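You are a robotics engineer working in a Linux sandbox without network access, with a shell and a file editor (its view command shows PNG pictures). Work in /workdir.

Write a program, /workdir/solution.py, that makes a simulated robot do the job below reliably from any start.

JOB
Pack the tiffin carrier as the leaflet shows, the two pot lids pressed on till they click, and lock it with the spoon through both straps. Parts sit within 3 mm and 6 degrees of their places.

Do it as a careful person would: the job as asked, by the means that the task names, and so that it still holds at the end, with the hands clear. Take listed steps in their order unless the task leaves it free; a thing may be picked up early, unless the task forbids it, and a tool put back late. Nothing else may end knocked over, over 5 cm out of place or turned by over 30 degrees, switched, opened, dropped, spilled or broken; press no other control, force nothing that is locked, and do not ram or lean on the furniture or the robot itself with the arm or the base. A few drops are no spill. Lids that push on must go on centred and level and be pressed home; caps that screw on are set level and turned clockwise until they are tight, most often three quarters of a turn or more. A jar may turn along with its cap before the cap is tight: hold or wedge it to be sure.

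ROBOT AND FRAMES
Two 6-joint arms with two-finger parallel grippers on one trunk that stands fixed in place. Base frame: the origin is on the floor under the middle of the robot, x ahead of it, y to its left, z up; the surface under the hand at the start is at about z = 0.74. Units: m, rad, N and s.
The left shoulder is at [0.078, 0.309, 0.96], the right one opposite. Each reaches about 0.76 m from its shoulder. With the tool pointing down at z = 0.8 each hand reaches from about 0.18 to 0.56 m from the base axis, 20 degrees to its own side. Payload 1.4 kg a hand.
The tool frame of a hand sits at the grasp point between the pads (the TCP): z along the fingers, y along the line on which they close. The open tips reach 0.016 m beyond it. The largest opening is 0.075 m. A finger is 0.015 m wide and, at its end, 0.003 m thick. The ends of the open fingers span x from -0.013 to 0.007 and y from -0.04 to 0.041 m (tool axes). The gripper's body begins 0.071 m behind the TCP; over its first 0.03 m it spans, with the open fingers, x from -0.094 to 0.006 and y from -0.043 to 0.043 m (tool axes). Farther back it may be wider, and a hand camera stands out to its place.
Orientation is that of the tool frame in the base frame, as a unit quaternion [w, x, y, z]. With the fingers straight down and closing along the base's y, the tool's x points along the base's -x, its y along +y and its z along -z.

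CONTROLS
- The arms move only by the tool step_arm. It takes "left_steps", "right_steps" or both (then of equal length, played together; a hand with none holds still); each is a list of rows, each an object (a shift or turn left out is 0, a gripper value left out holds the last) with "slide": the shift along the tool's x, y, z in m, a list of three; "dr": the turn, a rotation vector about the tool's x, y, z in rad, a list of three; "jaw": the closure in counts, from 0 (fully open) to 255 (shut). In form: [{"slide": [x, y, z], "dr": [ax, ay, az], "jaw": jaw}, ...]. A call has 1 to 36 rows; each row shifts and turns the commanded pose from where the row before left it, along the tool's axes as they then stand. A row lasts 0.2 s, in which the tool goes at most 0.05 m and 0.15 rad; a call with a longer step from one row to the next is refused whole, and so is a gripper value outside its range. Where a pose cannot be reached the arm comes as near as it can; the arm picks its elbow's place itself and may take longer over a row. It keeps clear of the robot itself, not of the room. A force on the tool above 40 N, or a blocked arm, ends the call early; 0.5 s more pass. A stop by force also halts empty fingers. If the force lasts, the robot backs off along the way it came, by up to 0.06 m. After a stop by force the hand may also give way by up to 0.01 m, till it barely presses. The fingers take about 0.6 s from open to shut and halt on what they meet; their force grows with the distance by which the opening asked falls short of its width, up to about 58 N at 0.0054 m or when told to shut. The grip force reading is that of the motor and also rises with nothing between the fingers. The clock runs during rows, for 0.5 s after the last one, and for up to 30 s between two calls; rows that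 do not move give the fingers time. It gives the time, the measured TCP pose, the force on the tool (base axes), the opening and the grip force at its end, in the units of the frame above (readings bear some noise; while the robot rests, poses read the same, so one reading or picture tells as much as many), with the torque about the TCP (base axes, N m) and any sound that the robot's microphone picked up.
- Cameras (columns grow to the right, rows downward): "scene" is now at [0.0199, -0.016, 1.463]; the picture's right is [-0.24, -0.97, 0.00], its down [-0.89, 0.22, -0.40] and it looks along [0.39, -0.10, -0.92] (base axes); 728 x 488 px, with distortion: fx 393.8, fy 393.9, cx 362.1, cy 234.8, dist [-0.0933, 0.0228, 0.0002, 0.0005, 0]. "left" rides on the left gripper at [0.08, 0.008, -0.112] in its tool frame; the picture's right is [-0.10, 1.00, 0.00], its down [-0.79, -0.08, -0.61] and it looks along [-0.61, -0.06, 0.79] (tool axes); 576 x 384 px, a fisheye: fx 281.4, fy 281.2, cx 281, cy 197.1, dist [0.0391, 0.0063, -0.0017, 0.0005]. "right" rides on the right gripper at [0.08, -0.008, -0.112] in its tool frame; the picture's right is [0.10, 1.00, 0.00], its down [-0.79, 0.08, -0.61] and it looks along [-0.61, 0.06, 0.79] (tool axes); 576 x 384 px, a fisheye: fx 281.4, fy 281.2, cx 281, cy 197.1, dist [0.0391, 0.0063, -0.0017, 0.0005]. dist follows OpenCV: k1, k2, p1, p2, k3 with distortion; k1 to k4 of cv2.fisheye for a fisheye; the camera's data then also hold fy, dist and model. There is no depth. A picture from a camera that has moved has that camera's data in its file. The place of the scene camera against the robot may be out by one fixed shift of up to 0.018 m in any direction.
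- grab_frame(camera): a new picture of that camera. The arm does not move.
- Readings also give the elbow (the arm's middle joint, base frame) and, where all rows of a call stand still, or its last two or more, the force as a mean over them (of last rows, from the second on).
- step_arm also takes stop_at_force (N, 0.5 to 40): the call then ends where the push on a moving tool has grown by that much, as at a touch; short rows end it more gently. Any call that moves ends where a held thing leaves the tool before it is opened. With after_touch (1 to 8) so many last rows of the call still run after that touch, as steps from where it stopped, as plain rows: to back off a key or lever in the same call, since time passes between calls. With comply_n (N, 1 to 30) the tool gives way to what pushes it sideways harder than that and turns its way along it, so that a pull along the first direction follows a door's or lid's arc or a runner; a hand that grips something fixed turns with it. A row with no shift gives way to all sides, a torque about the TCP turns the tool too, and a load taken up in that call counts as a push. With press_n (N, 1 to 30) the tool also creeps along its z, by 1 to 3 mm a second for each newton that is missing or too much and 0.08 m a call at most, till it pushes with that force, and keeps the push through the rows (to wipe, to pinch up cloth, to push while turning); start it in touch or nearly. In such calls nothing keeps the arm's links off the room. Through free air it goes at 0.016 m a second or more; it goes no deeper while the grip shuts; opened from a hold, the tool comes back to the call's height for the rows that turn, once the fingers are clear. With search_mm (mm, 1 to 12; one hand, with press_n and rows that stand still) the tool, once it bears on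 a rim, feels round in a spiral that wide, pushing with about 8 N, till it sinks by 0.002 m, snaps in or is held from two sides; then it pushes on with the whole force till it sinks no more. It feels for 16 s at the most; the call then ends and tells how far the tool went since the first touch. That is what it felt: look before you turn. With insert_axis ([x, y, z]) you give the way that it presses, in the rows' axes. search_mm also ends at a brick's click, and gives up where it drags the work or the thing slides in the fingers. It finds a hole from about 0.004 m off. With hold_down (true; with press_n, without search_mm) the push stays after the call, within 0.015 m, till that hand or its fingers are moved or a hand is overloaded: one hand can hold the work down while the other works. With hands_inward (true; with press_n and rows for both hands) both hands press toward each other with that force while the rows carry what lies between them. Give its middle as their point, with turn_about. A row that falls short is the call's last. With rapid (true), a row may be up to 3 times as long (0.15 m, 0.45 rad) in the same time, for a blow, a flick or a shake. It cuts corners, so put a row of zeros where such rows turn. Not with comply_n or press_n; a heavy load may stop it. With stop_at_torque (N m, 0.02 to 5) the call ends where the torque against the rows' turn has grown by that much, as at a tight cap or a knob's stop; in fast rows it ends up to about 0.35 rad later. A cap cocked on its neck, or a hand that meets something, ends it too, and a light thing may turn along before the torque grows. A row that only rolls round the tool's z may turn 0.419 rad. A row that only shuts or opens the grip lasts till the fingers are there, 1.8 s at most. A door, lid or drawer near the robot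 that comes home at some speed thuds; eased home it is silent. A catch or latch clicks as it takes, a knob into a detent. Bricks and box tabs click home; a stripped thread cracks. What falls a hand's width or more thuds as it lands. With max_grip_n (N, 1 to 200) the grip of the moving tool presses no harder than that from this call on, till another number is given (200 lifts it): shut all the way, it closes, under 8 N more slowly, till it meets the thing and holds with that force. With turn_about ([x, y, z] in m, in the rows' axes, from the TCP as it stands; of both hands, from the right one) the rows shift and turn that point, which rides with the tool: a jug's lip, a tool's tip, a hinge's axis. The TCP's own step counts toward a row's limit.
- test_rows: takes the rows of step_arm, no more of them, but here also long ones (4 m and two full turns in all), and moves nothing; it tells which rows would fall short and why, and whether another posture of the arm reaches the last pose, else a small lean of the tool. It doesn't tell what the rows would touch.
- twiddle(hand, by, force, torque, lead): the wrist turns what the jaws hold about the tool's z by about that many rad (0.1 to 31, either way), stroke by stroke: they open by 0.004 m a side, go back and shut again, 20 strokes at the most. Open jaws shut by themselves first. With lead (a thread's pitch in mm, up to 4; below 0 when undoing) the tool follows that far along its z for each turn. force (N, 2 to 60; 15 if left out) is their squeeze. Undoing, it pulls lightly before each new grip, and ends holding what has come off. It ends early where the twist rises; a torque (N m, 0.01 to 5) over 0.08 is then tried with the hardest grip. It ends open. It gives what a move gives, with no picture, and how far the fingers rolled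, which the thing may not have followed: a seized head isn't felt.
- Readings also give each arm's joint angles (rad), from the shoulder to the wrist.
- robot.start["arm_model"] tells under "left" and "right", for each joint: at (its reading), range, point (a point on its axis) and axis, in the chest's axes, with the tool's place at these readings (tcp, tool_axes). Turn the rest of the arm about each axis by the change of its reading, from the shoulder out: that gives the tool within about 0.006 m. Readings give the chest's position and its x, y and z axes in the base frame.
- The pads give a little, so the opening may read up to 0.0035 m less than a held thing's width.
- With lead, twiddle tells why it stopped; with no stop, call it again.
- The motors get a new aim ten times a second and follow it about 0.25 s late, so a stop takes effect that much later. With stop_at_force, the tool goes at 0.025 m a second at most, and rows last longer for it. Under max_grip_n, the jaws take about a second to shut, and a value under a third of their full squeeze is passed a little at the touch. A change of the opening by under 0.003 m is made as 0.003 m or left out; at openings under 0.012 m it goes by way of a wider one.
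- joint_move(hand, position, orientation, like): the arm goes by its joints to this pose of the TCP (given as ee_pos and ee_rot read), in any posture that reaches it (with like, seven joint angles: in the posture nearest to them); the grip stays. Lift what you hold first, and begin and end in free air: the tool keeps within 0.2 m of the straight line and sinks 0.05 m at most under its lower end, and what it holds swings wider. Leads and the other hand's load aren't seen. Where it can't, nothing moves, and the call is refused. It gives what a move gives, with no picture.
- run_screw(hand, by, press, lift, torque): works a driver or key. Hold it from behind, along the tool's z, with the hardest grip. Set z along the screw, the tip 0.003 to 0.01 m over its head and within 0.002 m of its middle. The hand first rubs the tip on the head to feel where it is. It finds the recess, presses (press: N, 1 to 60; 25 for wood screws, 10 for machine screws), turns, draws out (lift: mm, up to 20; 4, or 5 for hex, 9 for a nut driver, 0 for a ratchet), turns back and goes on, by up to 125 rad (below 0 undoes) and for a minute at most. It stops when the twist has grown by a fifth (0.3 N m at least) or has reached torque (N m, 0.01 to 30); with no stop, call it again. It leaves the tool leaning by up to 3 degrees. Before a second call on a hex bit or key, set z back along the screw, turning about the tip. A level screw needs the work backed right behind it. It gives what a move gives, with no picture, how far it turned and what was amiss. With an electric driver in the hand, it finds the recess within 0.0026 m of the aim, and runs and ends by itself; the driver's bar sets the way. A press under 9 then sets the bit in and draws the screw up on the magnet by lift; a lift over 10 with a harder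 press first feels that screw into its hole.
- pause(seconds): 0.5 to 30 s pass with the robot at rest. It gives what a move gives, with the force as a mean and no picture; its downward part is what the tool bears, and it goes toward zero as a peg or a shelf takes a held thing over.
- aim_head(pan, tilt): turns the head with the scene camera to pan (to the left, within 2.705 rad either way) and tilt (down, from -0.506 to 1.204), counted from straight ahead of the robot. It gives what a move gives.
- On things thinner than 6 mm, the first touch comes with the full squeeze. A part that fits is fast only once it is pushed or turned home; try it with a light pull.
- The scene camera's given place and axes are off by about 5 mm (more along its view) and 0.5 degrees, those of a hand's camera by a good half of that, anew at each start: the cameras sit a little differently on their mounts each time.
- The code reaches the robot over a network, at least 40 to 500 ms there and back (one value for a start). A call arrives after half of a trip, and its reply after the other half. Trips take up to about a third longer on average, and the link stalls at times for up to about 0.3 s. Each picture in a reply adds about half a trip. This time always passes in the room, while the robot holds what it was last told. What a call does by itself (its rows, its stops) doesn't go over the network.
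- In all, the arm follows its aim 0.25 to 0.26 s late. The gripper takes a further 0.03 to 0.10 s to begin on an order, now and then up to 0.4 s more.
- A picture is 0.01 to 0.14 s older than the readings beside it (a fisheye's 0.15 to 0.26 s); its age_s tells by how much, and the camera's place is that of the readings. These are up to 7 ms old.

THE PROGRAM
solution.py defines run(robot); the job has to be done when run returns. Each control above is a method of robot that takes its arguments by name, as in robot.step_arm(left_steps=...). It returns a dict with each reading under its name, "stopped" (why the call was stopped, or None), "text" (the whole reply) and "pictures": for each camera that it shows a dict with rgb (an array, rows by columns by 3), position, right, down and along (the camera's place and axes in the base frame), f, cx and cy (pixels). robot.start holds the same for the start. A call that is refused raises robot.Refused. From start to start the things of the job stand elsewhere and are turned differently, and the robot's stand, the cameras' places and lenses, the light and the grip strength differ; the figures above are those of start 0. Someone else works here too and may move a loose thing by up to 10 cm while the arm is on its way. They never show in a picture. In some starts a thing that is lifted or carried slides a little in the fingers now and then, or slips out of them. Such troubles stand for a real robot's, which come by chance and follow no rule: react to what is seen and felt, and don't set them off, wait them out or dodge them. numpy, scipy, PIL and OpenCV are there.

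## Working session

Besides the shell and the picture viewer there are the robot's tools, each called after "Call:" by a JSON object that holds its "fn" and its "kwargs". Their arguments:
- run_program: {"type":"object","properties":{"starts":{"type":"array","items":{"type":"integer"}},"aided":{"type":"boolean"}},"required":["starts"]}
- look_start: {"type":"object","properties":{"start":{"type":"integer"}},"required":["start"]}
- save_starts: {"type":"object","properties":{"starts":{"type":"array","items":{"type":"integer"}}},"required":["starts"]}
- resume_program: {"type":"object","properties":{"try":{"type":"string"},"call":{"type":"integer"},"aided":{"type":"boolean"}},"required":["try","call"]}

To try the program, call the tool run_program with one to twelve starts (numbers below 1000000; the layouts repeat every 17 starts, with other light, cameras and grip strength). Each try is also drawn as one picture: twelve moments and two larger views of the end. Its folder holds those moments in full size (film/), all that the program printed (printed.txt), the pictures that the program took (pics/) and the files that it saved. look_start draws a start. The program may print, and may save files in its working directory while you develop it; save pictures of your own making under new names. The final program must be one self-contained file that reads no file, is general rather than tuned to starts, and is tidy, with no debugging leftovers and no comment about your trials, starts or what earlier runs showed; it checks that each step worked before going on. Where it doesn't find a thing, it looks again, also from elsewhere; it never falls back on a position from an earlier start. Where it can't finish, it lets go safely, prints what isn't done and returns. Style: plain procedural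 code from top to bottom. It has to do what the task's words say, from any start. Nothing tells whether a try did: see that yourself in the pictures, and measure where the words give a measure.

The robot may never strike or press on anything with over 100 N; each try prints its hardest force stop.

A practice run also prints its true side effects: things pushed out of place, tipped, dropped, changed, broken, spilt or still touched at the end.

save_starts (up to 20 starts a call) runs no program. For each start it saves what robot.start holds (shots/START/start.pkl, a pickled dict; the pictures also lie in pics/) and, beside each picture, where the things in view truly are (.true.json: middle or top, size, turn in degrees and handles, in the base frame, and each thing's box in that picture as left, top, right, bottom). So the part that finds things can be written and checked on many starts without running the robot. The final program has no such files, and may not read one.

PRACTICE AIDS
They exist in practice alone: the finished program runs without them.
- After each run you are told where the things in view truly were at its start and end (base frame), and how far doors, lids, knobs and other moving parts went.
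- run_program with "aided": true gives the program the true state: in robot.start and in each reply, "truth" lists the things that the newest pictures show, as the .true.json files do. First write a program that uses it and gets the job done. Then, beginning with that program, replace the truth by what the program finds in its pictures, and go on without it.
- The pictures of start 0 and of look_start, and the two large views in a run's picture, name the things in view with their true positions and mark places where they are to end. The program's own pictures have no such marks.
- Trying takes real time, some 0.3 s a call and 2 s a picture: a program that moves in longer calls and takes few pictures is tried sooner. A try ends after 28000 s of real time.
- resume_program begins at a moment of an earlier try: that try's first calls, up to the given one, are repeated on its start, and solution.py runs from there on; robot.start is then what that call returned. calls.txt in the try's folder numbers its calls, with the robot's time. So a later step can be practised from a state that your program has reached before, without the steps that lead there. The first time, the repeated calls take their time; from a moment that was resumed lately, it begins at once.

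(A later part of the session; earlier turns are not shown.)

```bash
cd /workdir; cat src/p6_find.py; cat devrun.py
```

```text
# ---------------------------------------------------------------- finding the parts

PLAN_X, PLAN_Y = np.arange(0.14, 0.8, 0.002), np.arange(-0.78, 0.62, 0.002)
KINDS = [TIERS, INNER_LIDS] + [(name,) for name in SHAPES if name not in TIERS + INNER_LIDS]


def plan_view(xs, ys, z):
    return np.stack(np.meshgrid(xs, ys, [z], indexing='ij'), -1)[:, :, 0]


def pixels(picture, points):
    """Where points of the room lie in a picture, and which of them it shows."""
    X = apply(inverse(camera_located(picture)[0]), points)
    uv = project(picture, X).reshape(-1, points.shape[-2], 2)
    return uv, (sample(picture['clear'], uv) > 0) & (X[..., 2] > 0)


def add_hues(picture):
    """Notes for each pixel the logarithms of red and green over blue, less the table's, and if it shows the table."""
    logs = np.log(picture['image'] + 2)
    logs[..., :2] -= logs[..., 2:]
    uv, shown = pixels(picture, block_points(range(200, 600, 10), range(-500, 500, 10), (1000 * TABLE,)))
    tones = sample(logs, uv)[shown]
    logs -= np.median(tones[tones[:, 0] <= np.median(tones[:, 0])], 0)
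    picture['hues'] = logs[..., :2].copy()
    picture['table'] = (np.abs(logs - (0.02, 0.01, -0.2)) < (0.15, 0.09, 0.65)).all(-1).astype(np.uint8)


def merit(picture, name, fit):
    """How well a fit bears out that the part stands there on the table: outline, colour and surroundings."""
    if not fit['found']:
        return 0
    shape, T = SHAPES[name], camera_located(picture)[0] @ fit['pose']
    uv, shown = pixels(picture, apply(T, shape['patch']))
    shown &= sample(picture['image'], uv).max(-1) < 245
    hue = np.array(shape.get('hue', STEEL_HUE))
    off = np.median(sample(picture['hues'], uv)[shown], 0) - hue if shown.mean() > 0.5 else 0.2 * hue
    uv, shown = pixels(picture, apply(T, ring_points(shape['radius'] + 14, (-shape.get('raised', 0),))))
    bare = sample(picture['table'], uv)[shown].sum() / (shown.sum() + 1)
    tinge = min(0.3, (off @ unit(hue[::-1] * (1, -1)) / 0.3) ** 2) if shape.get('pure') else 0
    return fit['found'] / (len(fit['edges']) + 4) - 1.5 * (off @ off) / (hue @ hue) - tinge - 1.5 * max(0, 0.45 - bare)


def rough_places(picture, name, count):
    """Where on the table the level outline of a part best fits a picture that is laid flat."""
    shape = SHAPES[name]
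    edges = shape['edges'][(shape['edges'][:, 16] > 0) & (shape['edges'][:, 8] == 1)]
    edges = edges[edges[:, 2] == np.median(edges[:, 2])]
    ground = shape.get('raised', 0) * MM + TABLE
    uv, shown = pixels(picture, plan_view(PLAN_X, PLAN_Y, ground + edges[0, 2]))
    flat = cv2.GaussianBlur(sample(picture['image'], uv) @ edges[0, 12:15].astype(np.float32), (0, 0), 0.8)
    slope = np.stack(np.gradient(flat), -1)
    slope *= shown[..., None]
    slope /= np.linalg.norm(slope, axis=-1, keepdims=True) + 4
    half = int(shape['radius']) // 2 + 2
    slope = cv2.copyMakeBorder(slope, half, half, half, half, cv2.BORDER_CONSTANT)
    yaws = np.arange(0, shape['period'], 3 * DEG) if shape['girth'] < shape['radius'] / 2 else [0]
    best, best_yaw = np.full(flat.shape, -np.inf), np.zeros(flat.shape)
    for yaw in yaws:
        turned, stencil = moved(edges, turn('z', yaw)), np.zeros((2 * half + 1, 2 * half + 1, 2), np.float32)
        np.add.at(stencil, tuple((turned[:, :2] / 0.002 + half).round().astype(int).T), -turned[:, 9:11])
        score = cv2.matchTemplate(slope, stencil, cv2.TM_CCORR) / len(edges)
        best, best_yaw = np.maximum(best, score), np.where(score > best, yaw, best_yaw)
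    places = []
    while len(places) < count and best.max() > 0.15:
        i, j = np.unravel_index(np.argmax(best), best.shape)
        places.append(shift(PLAN_X[i], PLAN_Y[j], ground) @ turn('z', best_yaw[i, j]))
        best[max(0, i - 10):i + 11, max(0, j - 10):j + 11] = 0
    return places


def sighting(picture, name, place, in_view):
    """The fit of a part from a rough place, with the best of all its headings."""
    shape, sigma = SHAPES[name], standing(name, 3, 2)
    sigma[2] += 0.3 * np.sqrt(np.diag(belief['P'])[AT['scene']][2]) * (picture['camera'] == 'scene')
    fit = refit(picture, name, place, sigma, in_view)
    if 'period' in shape and fit['found']:
        headings = fit['place'] @ turn('z', np.arange(0, 2 * np.pi, DEG))
        fit = best_refit(picture, name, likeliest(picture, name, headings, shape['edges'], 3), sigma, in_view)
    return fit


def overlap(name, T, other, place):
    """Whether two parts would stand on each other."""
    spines = [apply(pose, block_points(np.linspace(-1, 1, 9) * (SHAPES[part]['radius'] - SHAPES[part]['girth']), [0], [0]))
              for part, pose in ((name, T), (other, place))]
    return cdist(spines[0][:, :2], spines[1][:, :2]).min() < 0.75 * (SHAPES[name]['girth'] + SHAPES[other]['girth']) * MM


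def search(picture, verdict, names):
    """Looks all over the table for the named parts, and enters each where it fits better than it did."""
    in_view = blockers(picture['camera'])
    in_view = ({name: back for name, back in in_view[0].items() if name not in names}, in_view[1])
    taken = {name: pose_of(name) for name in in_view[0] if things[name]['carrier'] == 'table'}
    offers = [(merit(picture, name, verdict[name]) + 0.12, name, pose_of(name), None) for name in names if name in verdict]
    offers += [(0, name, pose_of(name), None) for name in names if name in things and name not in verdict]
    for kind in KINDS:
        sought = [name for name in kind if name in names]
        for place in rough_places(picture, kind[0], len(kind) + 4) if sought else ():
            if not any(overlap(kind[0], place, *other) for other in taken.items()):
                fit = sighting(picture, kind[0], place, in_view)
                if fit['found'] and len(fit['edges']) > 0.7 * facing(SHAPES[kind[0]]['edges'], fit['pose']).sum():
                    offers += [(merit(picture, name, fit), name, fit['place'], fit) for name in sought]
    note_offers(offers)
    for worth, name, place, fit in sorted(offers, key=lambda offer: -offer[0]):
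        if name in taken or (fit and worth < SHAPES[name].get('sure', 0.55)) or any(overlap(name, place, *other) for other in taken.items()):
            continue
        taken[name] = place
        if fit:
            enter(picture, name, place)
    for name in set(names) - set(taken):
        things.pop(name, None)


def enter(picture, name, place):
    """Takes a part into the filter at the place where a picture shows it."""
    T = upright(inverse(pose_of('table')) @ place)
    T[2, 3] = SHAPES[name].get('raised', 0) * MM
    set_thing(name, 'table', T, standing(name, 15, 4 if 'period' in SHAPES[name] else 0.01))
    fit = match(picture, SHAPES[name]['edges'], located(name), blockers(picture['camera']))
    if convincing(fit):
        absorb(fit)


# ---------------------------------------------------------------- whatever else stands on the table

MAP_X, MAP_Y, MAP_Z = np.arange(0.21, 0.95, 0.01), np.arange(-0.9, 0.8, 0.01), TABLE + np.arange(0, 0.3, 0.01)


def carve(picture, solid):
    """Clears the cells of the room through which a picture shows the table or a known part."""
    eye, sight = camera_located(picture)[0], 0.7 if picture['camera'] in SIDE else 1.5
    free = cv2.morphologyEx(picture['table'], cv2.MORPH_CLOSE, np.ones((2, 2))) * np.float32(sight)
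    for name in things:
        top = apply(pose_of(name), np.vstack([SHAPES[name]['points'], SHAPES[name]['edges'][:, :3]]))
        X = apply(inverse(eye), np.vstack([top, top * (1, 1, 0) + TABLE * UP]))
        if X[:, 2].min() > 0.03:
            hull, far = cv2.convexHull(project(picture, X).round().astype(np.int32)), np.linalg.norm(X, axis=1).max()
            patch = cv2.fillConvexPoly(np.zeros_like(free), hull, min(sight, far + 0.03))
            free = np.maximum(free, cv2.dilate(patch, np.ones((9, 9))))
    free = cv2.erode(free * picture['clear'], cv2.getStructuringElement(cv2.MORPH_ELLIPSE, (9, 9)))
    for level, z in zip(solid, MAP_Z):
        cells = plan_view(MAP_X, MAP_Y, z)
        uv, shown = pixels(picture, cells)
        level &= ~(shown & (np.linalg.norm(cells - eye[:3, 3], axis=-1) < sample(free, uv)))


def map_room(solid):
    """Keeps the surface of what is left standing on the table, and the wall at the table's right end."""
    room['wall'] = MAP_Y[np.argmax((~solid[0]).sum(0) > 8)]
    solid[:3] = np.maximum.accumulate(solid[2::-1])[::-1]
    solid = np.minimum.accumulate(solid)
    k, i, j = np.nonzero(solid & ~binary_erosion(solid, border_value=1) & (MAP_Y > room['wall'] + 0.03))
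    kept = (k < 5) | ((k + i + j) % 2 == 0)
    rest = apply(pose_of('spoon'), block_points(np.linspace(-58, 48, 12), (-11, 11), (0,)))
    room['clutter'] = balls(np.vstack([np.c_[MAP_X[i], MAP_Y[j], MAP_Z[k]][kept], rest]), 0.004)


# ---------------------------------------------------------------- looking around

VIEWS = [(hand, x, y * SIDE[hand], yaw * SIDE[hand]) for hand in ('right', 'left')
         for x, y, yaw in ((0.28, 0.44, -0.25), (0.3, 0.33, 0.35), (0.42, 0.22, 0), (0.3, 0.1, -0.7))]


def inspect(robot, camera, thorough=False):
    """Takes a picture and searches it for the parts that are missing or no longer where they were."""
    picture = picture_of(robot, camera)
    if camera in SIDE:
        study_fingers(picture)
    verdict = study(picture)
    add_hues(picture)
    doubted = [name for name in verdict if things[name]['carrier'] == 'table' and (thorough or not verdict[name]['good'])]
    search(picture, verdict, missing() + [name for name in doubted if name != 'frame' or not packed('rice tier')])
    return dict(picture, verdict=verdict)


def packed(name):
    return name in things and things[name].get('packed', False)


def carrier_seen(verdict):
    return any(fit['good'] for name, fit in verdict.items() if name == 'frame' or packed(name))


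def missing():
    return [name for name in SHAPES if name not in things]


def view_from(robot, view, thorough=False):
    hand, x, y, yaw = view
    park(robot, OTHER[hand])
    go(robot, hand, readings_for(hand, shift(x, y, 1.05) @ pointing(yaw, 0.08)), 0.075)
    return inspect(robot, hand, thorough)


def find_missing(robot):
    """Looks from the head and then from one viewpoint after another, till every part has been seen."""
    for aside in (0, 0.05):
        for hand in SIDE:
            if missing():
                park(robot, hand)
        if missing():
            inspect(robot, 'scene')
        for hand, x, y, yaw in VIEWS:
            if missing():
                view_from(robot, (hand, x + aside, y, yaw - 6 * aside * SIDE[hand]))
    if missing():
        raise Trouble('not found: ' + ', '.join(missing()))


def check_heading(picture):
    """Turns the loaded carrier in the filter, if the lugs of its top tier show better at another heading."""
    name = [tier for tier in TIERS if packed(tier)][-1]
    T, in_view = pose_of(name), blockers(picture['camera'])
    other = sighting(picture, name, T, in_view)
    if other['found'] > refit(picture, name, T, spread(1, 1, 0.3, 1), in_view)['found'] + 11:
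        angle = wrap(heading(other['place']) - heading(T), np.pi)
        print('   TURNED', round(angle / DEG))
        things['frame']['pose'] = things['frame']['pose'] @ turn('z', angle)
        doubt('frame', spread(1, 0, 0, 2))
        study(picture)


def find_carrier(robot):
    """Looks for the loaded carrier farther and farther around where it stood, from the head and from a hand."""
    for reach in (0, 10, 40):
        for hand in SIDE:
            park(robot, hand)
        for camera in ('scene', 'right'):
            if camera in SIDE:
                x, y = pose_of('frame')[:2, 3]
                go(robot, camera, readings_for(camera, shift(x - 0.06, y, 1.09) @ pointing(0.4, 0.3)), 0.075)
            doubt('frame', spread(reach, 0, 0, reach / 5))
            if carrier_seen(look(robot, camera)):
                return
    raise Trouble('the carrier is not to be seen')


def survey(robot):
    """Finds the parts and maps all else, with the hands above anything that may stand on the table."""
    room.update(ground=0.98, wall=-0.63, clutter=np.zeros((0, 4)), tried={})
    for hand in SIDE:
        slide(robot, hand, [shift(z=max(0.01, 1.06 - pose_of(hand)[2, 3])) @ pose_of(hand)], 0.15)
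    for hand in SIDE:
        park(robot, hand)
    robot.aim_head(pan=-0.05, tilt=1.1)
    room['head'] = inspect(robot, 'scene')['position']
    solid = np.ones((len(MAP_Z), len(MAP_X), len(MAP_Y)), bool)
    for view in VIEWS:
        carve(view_from(robot, view, thorough=True), solid)
    park(robot, 'left')
    find_missing(robot)
    carve(inspect(robot, 'scene'), solid)
    map_room(solid)
    room['ground'] = TABLE + 0.04


def note_offers(offers):
    pass
"""dev only: logging, overlays, truth initialisation, checkpoints"""
import sys,os,time,pickle,glob,json,traceback
sys.path.insert(0,'/workdir'); sys.path.insert(0,'/workdir/tools')
os.environ['OMP_NUM_THREADS']='1'; os.environ['OPENBLAS_NUM_THREADS']='1'
import numpy as np, cv2
cv2.setNumThreads(1)
import core as C
from core import *
from dev import draw,label,layout,truth_list,NAMES
from rec import Rec
np.set_printoptions(precision=1,suppress=True,linewidth=200)
U=np.r_[[1e3]*3,[1/DEG]*3]
N={'pic':0}; T0=time.time()
def fm(v,d=1): return '['+' '.join(f'{x:.{d}f}' for x in v)+']'
def hook(robot,overlay=True,first=0):
    R=Rec(robot); R.n=first; st=C.study; sd=C.send
    os.makedirs('ov',exist_ok=True); SF=open('states.pkl','wb')
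    def study(p,*a,**k):
        before=pickle.dumps((dict(belief,P=belief['P'].astype(np.float32)),arms,things))
        v=st(p,*a,**k); N['pic']+=1
        pickle.dump((R.n,p['camera'],before,{n:(f['pose'],f['good'],f['share'],things[n]['carrier']) for n,f in v.items()}),SF); SF.flush()
        print(f"   p[{R.n}] {p['camera']}",' '.join(f"{a[:3]}{a[-1]}{'' if f['good'] else '!'}:{f['share']:.2f}/{f['surprise']:.0f}" for a,f in v.items() if not f['good'] or f['surprise']>8 or things[a]['carrier']!='table' or a=='frame'),flush=True)
        if overlay: cv2.imwrite(f"ov/{R.n:04d}{p['camera'][0]}.jpg",label(draw(p,v,1.5),f"{p['camera']} call {R.n}"),[cv2.IMWRITE_JPEG_QUALITY,85])
        return v
    def send(robot,hand,rows,**k):
        r=sd(robot,hand,rows,**k); a=arms[hand]
        txt=r['text']; snd=[l for l in txt.split('\n') if 'sound' in l.lower() or 'hear' in l.lower() or 'short' in l.lower() or 'click' in l.lower()]
        print(f"   m[{R.n}] t={r['t']:.0f} w{time.time()-T0:.0f} c{time.process_time():.0f} {hand[0]} rows {len(rows)} miss {fm((a['q']-a.get('wanted',a['q']))*1e3,0)} bias {fm(a['bias']*1e3,0)} w {a['width']*1e3:.1f} F {fm(r[hand+'_force'])}",*snd,flush=True)
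        return r
    def note(tag,name,at):
        print(f"  {tag}[{R.n}] {name} @{at['reference'][:5]} {at['pose'][0,3]*1e3:.0f},{at['pose'][2,3]*1e3:.0f}: {fm(miss_at(name,at)*U)} +-{fm(uncertainty(name,at['reference'])[:5]*U[:5])}",flush=True)
    def checkpoint(robot,name): save(R,name.replace(' ','_'))
    en=C.enter
    def enter(p,name,place):
        if name in things: print(f"  REENTER[{R.n}] {name} {p['camera']} moved {fm((place[:2,3]-pose_of(name)[:2,3])*1e3,0)} turned {wrap(heading(place)-heading(pose_of(name)),SHAPES[name].get('period',1e-9))/DEG:.0f}",flush=True)
        en(p,name,place)
    C.enter=enter; C.study=study; C.send=send; C.note=note; C.checkpoint=checkpoint
    return R
def which_layout(robot):
    p=np.array(robot.start['right_ee_pos']+robot.start['left_ee_pos'])
    return int(np.argmin([np.abs(p-np.array(o['right_ee_pos']+o['left_ee_pos'])).sum() for o in (pickle.load(open(f'/workdir/shots/{s}/start.pkl','rb')) for s in range(17))]))
def save(R,name):
    pickle.dump((belief,arms,things,dict(room)),open(f'ck_{R.n}.pkl','wb')); print(f' == checkpoint {name} at call {R.n}')
def load(path):
    for d,s in zip((belief,arms,things,room),pickle.load(open(path,'rb'))): d.clear(); d.update(s)
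    room.setdefault('tried',{}); room.setdefault('head',np.array([0.02,-0.016,1.463]))
    for n,t in things.items():
        if t['carrier'] in SHAPES: t.setdefault('packed',True)
    for h,a in arms.items():
        w=a.get('way'); c=cargo_of(h)
        a['way']=WAYS[c[0]] if c and w is not None and (not isinstance(w,list) or w[-1]['reference']!='table') else (w if isinstance(w,list) else None)
def six(T): return to_six(T)*U
def truth_init(lay):
    items=layout(lay)
    for n,T in truth_list(items).items(): set_thing(n,'table',T,spread(1,0.2,0.1,1 if 'period' in SHAPES[n] else 0.01))
    F=pose_of('frame')
    if np.sin(heading(F)+0.5)>0: set_turned('frame',turn('z',np.pi))
    cl=[]
    for t in items:
        if NAMES.get(t['name'],t['name']) in SHAPES or t['name'] in ('inner lid','tiffin leaflet','spoon rest') or 'centre' not in t or t['centre'][1]>0.8: continue
        s=np.array(t['size'])/2
        P=np.column_stack(grid(*[np.linspace(-a,a,int(2*a/0.02)+2) for a in s])); cl.append(apply(shift(*t['centre'])@turn('z',t['yaw']*DEG),P))
    far=max(0.63,max(pose_of(n)[0,3]+0.07 for n in things if -0.42<pose_of(n)[1,3]<0.0))
    cl.append(block_points((far*1e3,),np.arange(-430,0,20),np.arange(740,1010,20)))
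    room['clutter']=balls(np.vstack(cl),0.005)
def first_survey(robot,start):
    for h,s in SIDE.items():
        p=prepare(start['pictures'][h],h); study_fingers(p); C.study(p)
    for h,s in SIDE.items():
        for y,yaw in ((0.12,-0.7),(0.33,0.3)):
            go(robot,h,readings_for(h,shift(0.3,y*s,1.03)@pointing(yaw*s,0.25))); p=picture_of(robot,h); study_fingers(p); C.study(p)
        park(robot,h)
```

```bash
cd /workdir; grep -n "Mishap\|=====" runs/028_start92/trace.txt | cut -c1-170; cat tools/tr.sh
```

```text
27:===== handle right 0.1 lean 0 [ 0.  0. 48.] table [ 260. -390.]
31:Mishap: the handle is not where it was.
37:===== frame right 2.5 lean 32 [ 60.5   4.8 192.6] table [ 270. -160.]
71:===== frame right 0.4 lean 16 [ 60.5  -2.5 193.7] table [351.2 -88.4]
242:Mishap: the frame does not go in.
264:===== frame right 0.3 lean 16 [ 60.5  -2.5 193.7] table [351.2 -88.4]
296:===== rice tier left 0.6 lean 24 [-19.1  51.9  50.2] table [470.  80.]
327:===== rice tier right 0.8 lean 24 [-15.1  53.2  50.2] frame [350.2 -90.1]
397:===== inner lid 1 right 0.5 lean 8 [ 1.3  0.  20.9] rice tier [350.9 -88.7]
407:Mishap: the right hand was stopped: stopped in row 7 (right hand): the held thing left the tool; the commanded pose is now the measured one.
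413:===== inner lid 1 right 0.5 lean 8 [ 1.3  0.  20.9] rice tier [351. -89.]
450:===== curry tier left 0.2 lean 16 [-20.2  51.4  50.7] table [470.  80.]
483:===== curry tier right 0.7 lean 24 [-15.1  53.2  50.2] rice tier [351.6 -88.5]
557:===== inner lid 2 right 0.3 lean 16 [-2.5  0.  20.7] curry tier [352.4 -89.3]
596:===== chapati tier right 0.2 lean 16 [-13.9  53.5  50.7] curry tier [352.3 -89. ]
653:===== inner lid 3 right 6.4 lean 50 [-6.9  0.  17.8] chapati tier [352.1 -89.3]
708:===== empty tier left 0.1 lean 8 [ 1.3 55.2 50.9] table [280.  90.]
738:===== empty tier right 0.3 lean 16 [34.5 43.2 50.7] chapati tier [352.3 -89.4]
794:===== red pot left 0.5 lean 16 [-2.5  0.  30.7] table [260.  50.]
826:===== red pot right 0.7 lean 8 [ 1.3  0.  30.9] empty tier [ 370.6 -105.8]
863:===== green pot left 0.3 lean 0 [ 0.  0. 31.] table [340.  60.]
893:===== green pot right 1.0 lean 0 [ 0.  0. 31.] empty tier [331.9 -73.9]
929:===== red lid right 3.4 lean 24 [-3.7  0.  18.2] red pot [ 370.5 -103.3]
976:===== green lid right 2.9 lean 16 [ 2.5  0.  18.7] green pot [330.3 -72.9]
1028:===== top lid right 0.1 lean 16 [-2.5  0.  27.2] empty tier [350.8 -88.9]
1070:===== handle right 1.3 lean 8 [ 1.3  0.  47.9] table [260.  30.]
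1099:===== handle right 0.1 lean 16 [-2.5  0.  47.7] frame [351.3 -89.2]
1141:===== spoon right 6.3 lean 9 [70.7 -0.6  7.9] frame [ 342.4 -100.2]
1161:Mishap: the right hand does not get to the spoon.
1166:===== spoon right 7.3 lean 9 [70.7 -0.6  7.9] frame [ 342.4 -100.3]
1186:Mishap: the right hand does not get to the spoon.
1191:===== spoon right 8.3 lean 9 [70.7 -0.6  7.9] frame [ 342.4 -100.3]
1215:Mishap: the right hand does not get to the spoon.
1220:===== spoon right 3.6 lean 32 [67.2 -0.5  6.6] table [320.  90.]
1244:Mishap: the right hand does not get to the spoon.
1249:===== spoon right 9.4 lean 9 [70.7 -0.6  7.9] frame [ 342.5 -100.3]
1270:Mishap: the right hand does not get to the spoon.
1275:===== spoon right 4.6 lean 32 [67.2  0.   6.6] table [290. 120.]
1297:Mishap: the right hand does not get to the spoon.
1302:===== spoon right 4.7 lean 32 [67.2 -0.5  6.6] table [320.  90.]
1348:===== spoon right 1.3 lean 8 [73.3 -0.   7.9] frame [ 342.7 -100.5]
#!/bin/sh
# tr.sh run from to [m]: trace between calls
f=$(ls -d /workdir/runs/$1*)/trace.txt
awk -v a=$2 -v b=$3 -v m=$4 '{ if (match($0,/\[[0-9]+\]/)) n=substr($0,RSTART+1,RLENGTH-2)+0; if (n>=a && n<=b && (m=="m" || $1 !~ /^m\[/ || $0 ~ /heard/)) print }' $f | sed 's/bias \[[^]]*\] //; s/ +-\[.*//; s/ rows / /' | cut -c1-150
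```

```bash
cd /workdir; for s in 85 94 86 88; do echo == $s; grep -n -B4 -A3 "Mishap" runs/028_start$s/trace.txt | cut -c1-190; done
```

```text
== 85
56-  left[51] frame @table 411,0: [1.0 -1.0 0.7 -0.1 -0.0 -0.0] +-[1.3 1.3 0.3 0.1 0.1]
57- == checkpoint errand at call 51
58-   p[52] scene frae:0.94/2
59-===== rice tier right 1.6 lean 24 [-15.1  53.2  50.2] frame [ 409.1 -129. ]
60:Mishap: no free way for the right hand.
61-   m[53] t=146 w210 c33 r rows 14 miss [0 7 -12 8 0 1] bias [-1 -2 -1 2 -1 -2] w 20.8 F [-2.5 -1.1 -1.6]
62-   m[54] t=152 w215 c33 r rows 28 miss [1 -4 11 -9 -4 3] bias [-1 -4 2 -1 -1 -1] w 74.4 F [0.7 -1.4 1.3]
63- == checkpoint errand at call 54
--
67-   p[57] left char:0.99/21 frae!:0.75/0
68-   m[58] t=164 w232 c34 l rows 9 miss [-0 -1 -1 5 -0 -2] bias [-1 1 -5 4 1 -2] w 19.2 F [-0.4 -0.4 0.8]
69-   p[59] left ricr!:0.05/20 char:0.94/8
70-   p[60] left ricr!:0.01/1
71:Mishap: the rice tier is not where it was.
72-   m[61] t=168 w237 c35 l rows 11 miss [2 9 -22 11 -0 1] bias [-1 1 -4 2 1 -1] w 19.2 F [-1.8 -0.2 -0.7]
73-   m[62] t=176 w244 c35 l rows 34 miss [-6 4 -2 -10 -1 -5] bias [-1 1 -4 2 1 -1] w 74.8 F [0.2 0.4 0.9]
74- == checkpoint errand at call 62
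== 94
215-   p[169] right ricr:0.93/1 frae!:0.54/2 inn1:0.94/2
216-   m[170] t=351 w600 c38 r rows 8 miss [-1 6 -2 7 6 -0] bias [-1 -1 -2 -0 2 -0] w 20.0 F [-1.5 -0.3 1.0]
217-   p[171] right ricr:0.86/7 inn1:0.88/1 frae!:0.39/10 curr!:0.04/2 empr!:0.63/0
218-   p[172] right ricr:0.93/0 inn1:0.88/0 frae:0.56/11 curr!:0.03/9 empr!:0.63/0
219:Mishap: the curry tier is not where it was.
220-   m[173] t=355 w606 c38 r rows 11 miss [1 0 3 -2 2 1] bias [-1 -2 -1 -3 -0 0] w 20.0 F [-0.5 0.3 -1.2]
221-   m[174] t=363 w614 c38 r rows 35 miss [-2 -7 -0 -4 -1 -3] bias [-1 -2 -2 -2 -0 0] w 75.0 F [0.6 -0.6 2.1]
222- == checkpoint errand at call 174
--
571-   p[427] right frae:0.80/1
572-   m[428] t=805 w1345 c67 r rows 8 miss [0 8 -1 -0 3 2] bias [-1 -1 -7 2 -1 -2] w 49.5 F [-1.6 -1.7 0.5]
573-   p[429] right frae:0.71/0 gret!:0.33/4
574-   p[430] right frae:0.74/0 gret!:0.23/0
575:Mishap: the green pot is not where it was.
576-   m[431] t=809 w1351 c68 r rows 10 miss [2 6 -10 5 -0 0] bias [-1 -4 -6 2 -1 -2] w 49.5 F [0.9 1.1 -1.4]
577-   m[433] t=819 w1362 c68 r rows 42 miss [-14 -12 2 -2 -10 -14] bias [-1 -5 -3 -0 -1 -2] w 74.5 F [0.7 -0.5 1.2]
578- == checkpoint errand at call 433
--
877-   m[662] t=1228 w2137 c180 r rows 6 miss [0 3 1 6 1 0] bias [2 3 -12 8 -0 4] w 26.0 F [-0.2 0.8 -1.4]
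878-   m[663] t=1231 w2141 c180 r rows 10 miss [-0 -4 11 -0 -0 1] bias [1 2 -11 8 -0 4] w 26.2 F [-0.1 -0.4 -1.4]
879-   SLIP spoon 32 48 [  2.4  -0.6 -18.4   0.9 -13.    0.5]
880-   p[664] right spon:0.76/0
881:Mishap: no free way for the right hand.
882-   m[665] t=1246 w2176 c192 r rows 8 miss [-1 -7 23 -13 -1 -0] bias [1 4 -12 7 -0 3] w 26.2 F [-0.9 1.2 -2.5]
883-   p[666] scene topd:0.91/1 hane:0.53/1 frae:0.91/0 spon:0.89/2
884-   m[667] t=1252 w2188 c195 r rows 12 miss [-1 -6 12 4 5 3] bias [1 3 -11 7 -0 3] w 26.2 F [0.1 -1.3 0.8]
== 86
253-   p[199] right curr:0.96/1
254-   m[200] t=410 w678 c44 r rows 6 miss [0 -3 -1 3 2 0] bias [-1 2 -12 6 -3 -1] w 3.2 F [0.5 0.5 -3.6]
255-   m[201] t=413 w682 c44 r rows 11 miss [0 -4 7 -5 0 -1] bias [-1 2 -11 6 -3 -1] w 3.2 F [0.2 -0.2 -4.4]
256-   p[202] right curr:0.82/1
257:Mishap: the right hand was stopped: stopped in row 4 (right hand): the held thing left the tool; the commanded pose is now the measured one.
258-   m[206] t=418 w691 c44 r rows 3 miss [499 415 -154 -354 175 483] bias [-1 3 -12 7 -2 -1] w 16.1 F [-0.2 0.7 -1.3]
259-   m[207] t=422 w694 c44 r rows 14 miss [-1 7 -12 8 -1 -1] bias [-1 3 -12 7 -2 -1] w 16.1 F [-2.8 -3.1 -1.6]
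260-   m[209] t=431 w701 c44 r rows 37 miss [-6 1 -8 0 -6 -5] bias [-1 1 -8 4 -2 -1] w 74.9 F [-0.2 -1.2 1.6]
--
452-   m[352] t=662 w1084 c56 r rows 46 miss [-1 -2 2 -7 4 -5] bias [-0 3 -4 -2 4 -1] w 16.1 F [-0.2 -1.3 -0.7]
453-  in hand [ 0.5 -0.1  0.7 -0.3 -0.1 -0.3] 0.0161
454-   p[353] right inn3:0.94/0 hane!:0.65/1
455-   p[354] right inn3:0.95/0 hane!:0.69/0 empr!:0.71/0
456:Mishap: the carrier is not where it was.
457-   m[355] t=665 w1090 c56 r rows 6 miss [1 0 8 -4 0 -0] bias [-0 3 -4 -0 2 1] w 15.7 F [0.7 1.0 0.5]
458-   p[356] scene char:1.00/0 frae:0.81/2 inn3:0.94/3
459-   m[357] t=674 w1105 c58 r rows 33 miss [3 0 2 -4 2 -0] bias [-0 3 -4 -0 2 1] w 15.7 F [-0.2 0.2 0.6]
--
521-   m[403] t=761 w1245 c63 r rows 33 miss [0 13 -13 7 4 2] bias [1 3 -1 -4 4 1] w 74.9 F [0.7 -0.2 -0.5]
522-   m[404] t=767 w1249 c63 l rows 25 miss [-5 -1 5 -5 -3 -1] bias [-3 -1 3 -5 -0 -3] w 18.9 F [0.9 1.1 1.6]
523-   p[405] left empr!:0.06/1 char:0.82/5 frae:0.81/1
524-   p[406] left empr!:0.05/4 char:0.87/1 frae:0.88/0
525:Mishap: the empty tier is not where it was.
526-   m[407] t=771 w1254 c63 l rows 12 miss [-1 1 3 -6 -0 1] bias [-1 -1 1 -3 1 -2] w 18.9 F [0.2 0.2 -1.4]
527-   m[408] t=776 w1260 c63 l rows 24 miss [4 -2 5 -1 4 -2] bias [-1 -1 -1 -1 1 -2] w 74.5 F [0.8 0.4 -1.8]
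528- == checkpoint errand at call 408
== 88
134-   m[111] t=258 w440 c43 r rows 28 miss [2 7 -7 1 -3 -0] bias [-0 -5 7 -2 0 -0] w 3.8 F [0.5 0.0 -2.9]
135-  in hand [-1.8  1.4  2.5 -0.2  0.6 -2.5] 0.0038
136-   p[112] right ricr:0.73/1 frae!:0.00/0
137-   p[113] right ricr:0.70/0 frae!:0.02/8
138:Mishap: the carrier is not where it was.
139-   m[114] t=260 w447 c43 r rows 3 miss [2 -0 -12 10 0 -0] bias [-1 -7 9 -2 1 -0] w 3.8 F [0.7 0.1 -2.6]
140-   p[115] scene frae!:0.04/7 ricr:0.83/2
141-   m[116] t=269 w460 c44 r rows 32 miss [-2 2 -10 9 3 2] bias [-1 -7 8 -2 1 -0] w 3.8 F [-0.3 -0.2 -0.9]
```

```bash
cd /workdir; sed -n 71,130p runs/028_start92/trace.txt | sed 's/bias \[[^]]*\] //; s/ rows / /' | cut -c1-160
```

```text
===== frame right 0.4 lean 16 [ 60.5  -2.5 193.7] table [351.2 -88.4]
   m[62] t=166 w279 c36 r 32 miss [-0 8 -7 5 -4 -0] w 20.7 F [-2.4 -0.7 -1.4]
   p[63] right frae:0.84/10
   m[64] t=169 w283 c37 r 10 miss [-1 2 1 -4 -7 -1] w 20.7 F [2.2 0.6 1.0]
   p[65] right frae:0.92/7
   m[66] t=172 w288 c37 r 10 miss [1 2 3 -5 7 0] w 20.7 F [0.1 -0.7 1.0]
   p[67] right frae:0.91/4
   m[68] t=173 w291 c37 r 3 miss [1 5 2 -3 6 0] w 3.0 F [-1.4 -0.5 2.7]
   p[69] right frae:0.93/0
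   m[70] t=175 w296 c37 r 6 miss [-2 0 1 -0 -2 0] w 3.0 F [-0.7 -0.2 -5.2]
   m[71] t=179 w301 c37 r 13 miss [-0 1 1 -1 -2 0] w 3.0 F [-1.8 -0.1 -4.2]
   p[72] right frae!:0.08/0
   m[73] t=184 w315 c37 r 25 miss [4 6 0 8 3 -3] w 3.0 F [-1.2 -2.6 -5.2]
  in hand [-0.1  1.5  2.8  0.4  0.1 -0.4] 0.003
   p[74] right frae!:0.05/2
   m[75] t=186 w320 c37 r 3 miss [1 5 -1 4 -2 -2] w 3.0 F [1.5 2.1 -2.5]
   p[76] right frae!:0.05/1
  aligned[76] frame @table 351,68: [1.8 -3.1 -1.8 -0.2 -0.5 0.4] +-[3.5 3.7 2.0 2.2 2.2]
 == checkpoint frame_hover at call 76
   m[77] t=190 w330 c37 r 15 miss [2 -69 -60 98 -1 -2] w 3.0 F [-3.0 0.0 22.5]
   p[78] right frae!:0.05/1
  step[78] frame @table 351,0: [-0.3 -2.4 34.9 0.5 1.8 0.3] +-[3.9 4.1 2.1 2.2 2.2]
   m[79] t=193 w338 c38 r 9 miss [4 -75 -62 100 -2 -5] w 3.0 F [-3.7 0.4 24.7]
   p[80] right frae!:0.04/1
  step[80] frame @table 351,0: [-0.7 -2.3 34.9 0.6 1.9 0.6] +-[4.2 4.4 2.2 2.3 2.3]
  BLOCKED[80] frame @table 351,0: [-0.7 -2.3 34.9 0.6 1.9 0.6] +-[4.2 4.4 2.2 2.3 2.3]
   m[81] t=196 w346 c38 r 10 miss [-1 -4 5 7 -1 4] w 3.0 F [-0.9 0.1 -5.4]
   p[82] right frae!:0.04/1
   m[83] t=198 w353 c38 r 5 miss [3 -1 7 -1 2 0] w 3.0 F [-3.4 -1.6 -5.4]
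   p[84] right frae!:0.14/8
  aligned[84] frame @table 351,68: [3.9 -0.3 -2.7 0.0 0.1 0.3] +-[4.9 7.0 2.6 2.8 2.4]
 == checkpoint frame_hover at call 84
   m[85] t=201 w362 c38 r 14 miss [5 -65 -64 95 0 -4] w 3.0 F [-0.5 -0.7 22.9]
   p[86] right frae!:0.05/4
  step[86] frame @table 350,0: [-1.7 -0.4 34.8 0.7 1.9 0.3] +-[5.2 7.3 2.7 2.9 2.5]
   m[87] t=204 w369 c38 r 9 miss [-1 -70 -67 99 0 -6] w 3.0 F [-3.8 -1.5 22.8]
   p[88] right frae!:0.05/7
  step[88] frame @table 350,0: [-1.7 0.1 34.8 0.7 1.9 0.5] +-[5.4 7.5 2.8 2.9 2.5]
  BLOCKED[88] frame @table 350,0: [-1.7 0.1 34.8 0.7 1.9 0.5] +-[5.4 7.5 2.8 2.9 2.5]
   m[89] t=207 w376 c38 r 10 miss [0 1 2 2 2 -0] w 3.0 F [-0.3 -0.9 -5.2]
   p[90] right frae!:0.11/5
   m[91] t=209 w382 c39 r 5 miss [3 -1 3 2 2 2] w 3.0 F [-1.1 -0.6 -5.1]
   p[92] right frae!:0.07/3
  aligned[92] frame @table 351,68: [0.9 -0.2 -1.9 0.2 0.2 0.3] +-[5.9 9.3 3.2 3.4 2.6]
 == checkpoint frame_hover at call 92
   m[93] t=213 w392 c39 r 15 miss [3 -62 -66 96 1 -3] w 3.0 F [-2.6 -0.7 21.8]
   p[94] right frae!:0.05/1
  step[94] frame @table 352,0: [-1.9 -0.8 34.5 0.7 1.8 0.4] +-[6.2 9.4 3.3 3.4 2.6]
   m[95] t=216 w399 c39 r 9 miss [2 -70 -65 94 1 -8] w 3.0 F [-3.2 -1.0 23.2]
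   p[96] right frae!:0.06/11
  step[96] frame @table 352,0: [-2.7 -0.5 34.8 0.8 2.1 0.7] +-[6.4 9.6 3.3 3.4 2.7]
  BLOCKED[96] frame @table 352,0: [-2.7 -0.5 34.8 0.8 2.1 0.7] +-[6.4 9.6 3.3 3.4 2.7]
   m[97] t=219 w406 c39 r 10 miss [-2 3 -2 9 -0 -2] w 3.0 F [-0.8 0.9 -4.7]
   p[98] right frae!:0.14/6
   m[99] t=221 w412 c39 r 5 miss [2 2 -1 2 -1 -3] w 3.0 F [-1.4 -1.1 -4.5]
   p[100] right frae!:0.06/2
  aligned[100] frame @table 351,68: [0.5 -0.5 -1.3 0.0 0.2 0.2] +-[6.8 11.1 3.6 3.8 2.8]
 == checkpoint frame_hover at call 100
   m[101] t=225 w422 c40 r 15 miss [3 -66 -62 97 -3 -3] w 3.0 F [-3.4 -0.2 22.1]
   p[102] right frae!:0.04/0
```

```bash
cd /workdir; sed -n 1141,1166p runs/028_start92/trace.txt | cut -c1-160; sed -n 1302,1325p runs/028_start92/trace.txt | cut -c1-160; cat tools/ov.py
```

```text
===== spoon right 6.3 lean 9 [70.7 -0.6  7.9] frame [ 342.4 -100.2]
   m[834] t=1499 w2542 c188 r rows 20 miss [4 24 -61 26 5 5] bias [2 -11 12 -10 3 5] w 40.7 F [-1.8 0.9 1.0]
   p[835] right 
   m[836] t=1502 w2546 c188 r rows 10 miss [4 14 -30 13 1 0] bias [2 -10 11 -9 2 4] w 40.7 F [-0.8 -1.1 0.1]
   p[837] right 
   m[838] t=1503 w2549 c188 r rows 3 miss [2 13 -51 37 0 -0] bias [2 -9 10 -9 2 4] w 40.7 F [-2.5 1.6 1.1]
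   m[839] t=1504 w2550 c188 r rows 3 miss [4 12 -50 27 2 2] bias [2 -8 9 -8 2 4] w 40.7 F [-2.2 0.1 0.7]
   m[840] t=1506 w2551 c188 r rows 3 miss [2 3 -30 12 -6 -0] bias [1 -8 9 -7 2 3] w 40.7 F [-5.0 2.0 -0.7]
   p[841] right 
   m[842] t=1507 w2554 c188 r rows 4 miss [3 8 -55 26 1 0] bias [1 -7 8 -7 2 3] w 40.7 F [2.5 -1.0 1.0]
   m[843] t=1509 w2555 c188 r rows 4 miss [3 14 -51 23 -3 0] bias [1 -7 7 -6 2 3] w 40.7 F [-0.3 0.0 0.8]
   m[844] t=1510 w2556 c188 r rows 4 miss [3 9 -56 28 2 -0] bias [1 -6 7 -6 1 3] w 40.7 F [0.4 0.7 0.8]
   p[845] right 
   m[846] t=1512 w2559 c188 r rows 4 miss [1 6 -58 29 -2 1] bias [1 -6 6 -5 1 2] w 40.7 F [0.2 -0.7 -0.8]
   m[847] t=1513 w2560 c188 r rows 4 miss [2 13 -50 23 -0 0] bias [1 -5 6 -5 1 2] w 40.7 F [0.8 -0.7 0.6]
   m[848] t=1514 w2562 c188 r rows 4 miss [3 11 -54 28 1 0] bias [1 -5 5 -4 1 2] w 40.7 F [0.3 -0.4 0.3]
   p[849] right 
   m[850] t=1516 w2565 c188 r rows 4 miss [2 10 -49 20 -1 0] bias [1 -4 5 -4 1 2] w 40.7 F [3.6 0.5 0.1]
   m[851] t=1518 w2567 c188 r rows 4 miss [3 13 -58 30 3 -0] bias [1 -4 4 -4 1 2] w 40.7 F [-0.6 0.5 -0.7]
   m[852] t=1519 w2568 c188 r rows 4 miss [1 10 -67 35 -1 0] bias [1 -4 4 -3 1 2] w 40.7 F [0.1 -0.4 -0.6]
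Mishap: the right hand does not get to the spoon.
   m[853] t=1521 w2570 c188 r rows 8 miss [3 32 -115 63 2 -1] bias [1 -3 4 -3 1 1] w 40.7 F [-3.3 0.2 -0.8]
   m[854] t=1528 w2576 c188 r rows 31 miss [26 11 -13 -3 11 14] bias [1 -3 3 -3 1 1] w 74.7 F [1.7 -0.4 1.3]
 == checkpoint errand at call 854
   p[855] scene topd:0.94/0 hane:0.83/0 frae:0.96/0
===== spoon right 7.3 lean 9 [70.7 -0.6  7.9] frame [ 342.4 -100.3]
===== spoon right 4.7 lean 32 [67.2 -0.5  6.6] table [320.  90.]
   m[977] t=1741 w2801 c211 r rows 27 miss [1 24 -39 13 -10 -1] bias [-2 -0 10 -9 -6 3] w 40.7 F [-2.6 0.1 0.7]
   p[978] right 
   m[979] t=1744 w2804 c211 r rows 9 miss [1 16 -15 6 -10 -1] bias [-2 -0 9 -8 -6 3] w 40.7 F [-2.6 0.7 0.9]
   p[980] right 
   m[981] t=1745 w2806 c211 r rows 3 miss [-1 8 -17 16 -5 -4] bias [-3 -3 11 -9 -3 3] w 40.7 F [0.3 -2.6 -1.1]
   p[982] right 
   m[983] t=1747 w2809 c211 r rows 8 miss [-0 15 -34 20 -5 2] bias [-2 -7 10 -12 0 5] w 40.7 F [0.3 0.9 0.9]
   p[984] right 
   m[985] t=1749 w2811 c211 r rows 3 miss [1 -0 -6 9 -2 -5] bias [-2 -6 10 -11 0 5] w 40.7 F [-3.9 1.2 0.6]
   m[986] t=1750 w2812 c211 r rows 3 miss [-0 1 -18 3 -4 -3] bias [-2 -6 9 -12 2 7] w 40.7 F [-1.2 0.8 0.4]
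   m[987] t=1751 w2813 c211 r rows 3 miss [1 0 -14 10 3 -0] bias [-2 -5 12 -12 4 8] w 40.7 F [-2.1 1.0 -0.1]
   p[988] right 
   m[989] t=1753 w2815 c211 r rows 3 miss [1 -0 -14 2 -2 -0] bias [-2 -5 12 -11 2 7] w 40.7 F [-2.4 0.3 0.8]
   m[990] t=1754 w2817 c211 r rows 3 miss [-0 2 -17 11 -2 0] bias [-2 -4 12 -11 2 7] w 40.7 F [-1.1 0.6 1.0]
   m[991] t=1755 w2817 c211 r rows 3 miss [1 2 -17 11 2 2] bias [-1 -4 12 -10 3 6] w 40.7 F [-4.3 0.1 0.3]
   p[992] right 
   m[993] t=1756 w2819 c211 r rows 3 miss [1 -2 -11 -0 -4 -0] bias [-1 -4 12 -12 1 4] w 40.7 F [1.5 -0.2 0.7]
   m[994] t=1758 w2820 c211 r rows 3 miss [1 1 -13 8 4 1] bias [-1 -3 12 -11 3 4] w 40.7 F [-3.6 0.0 0.5]
   m[995] t=1759 w2821 c211 r rows 3 miss [0 1 -15 10 0 1] bias [-1 -3 12 -10 1 3] w 40.7 F [-3.0 1.6 0.4]
   p[996] right 
   m[997] t=1760 w2823 c211 r rows 3 miss [1 5 -20 10 -1 1] bias [-1 -3 12 -12 1 2] w 40.7 F [-4.0 0.9 0.0]
   m[998] t=1762 w2825 c211 r rows 3 miss [-0 2 -12 7 1 -0] bias [-1 -3 11 -11 1 2] w 40.7 F [-0.6 0.1 0.8]
   m[999] t=1763 w2826 c211 r rows 3 miss [0 -0 -6 0 -3 -5] bias [-1 -2 12 -10 0 2] w 40.7 F [-1.3 -0.4 0.5]
from dev import *
# ov.py run[_start] calls... : sheet of overlays
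run=glob.glob(f'/workdir/runs/{sys.argv[1]}*')[0]; ims=[]; sc=1.0
for a in sys.argv[2:]:
    if a.startswith('x'): sc=float(a[1:]); continue
    for f in sorted(glob.glob(f'{run}/ov/{int(a):04d}*.jpg')): ims.append(cv2.resize(cv2.imread(f),None,fx=sc,fy=sc,interpolation=cv2.INTER_AREA))
sheet(ims)
```

```bash
cd /workdir/tools; python ov.py 028_start92 x0.7 69 72 74 78 835 837
```

```text
(no output)
```

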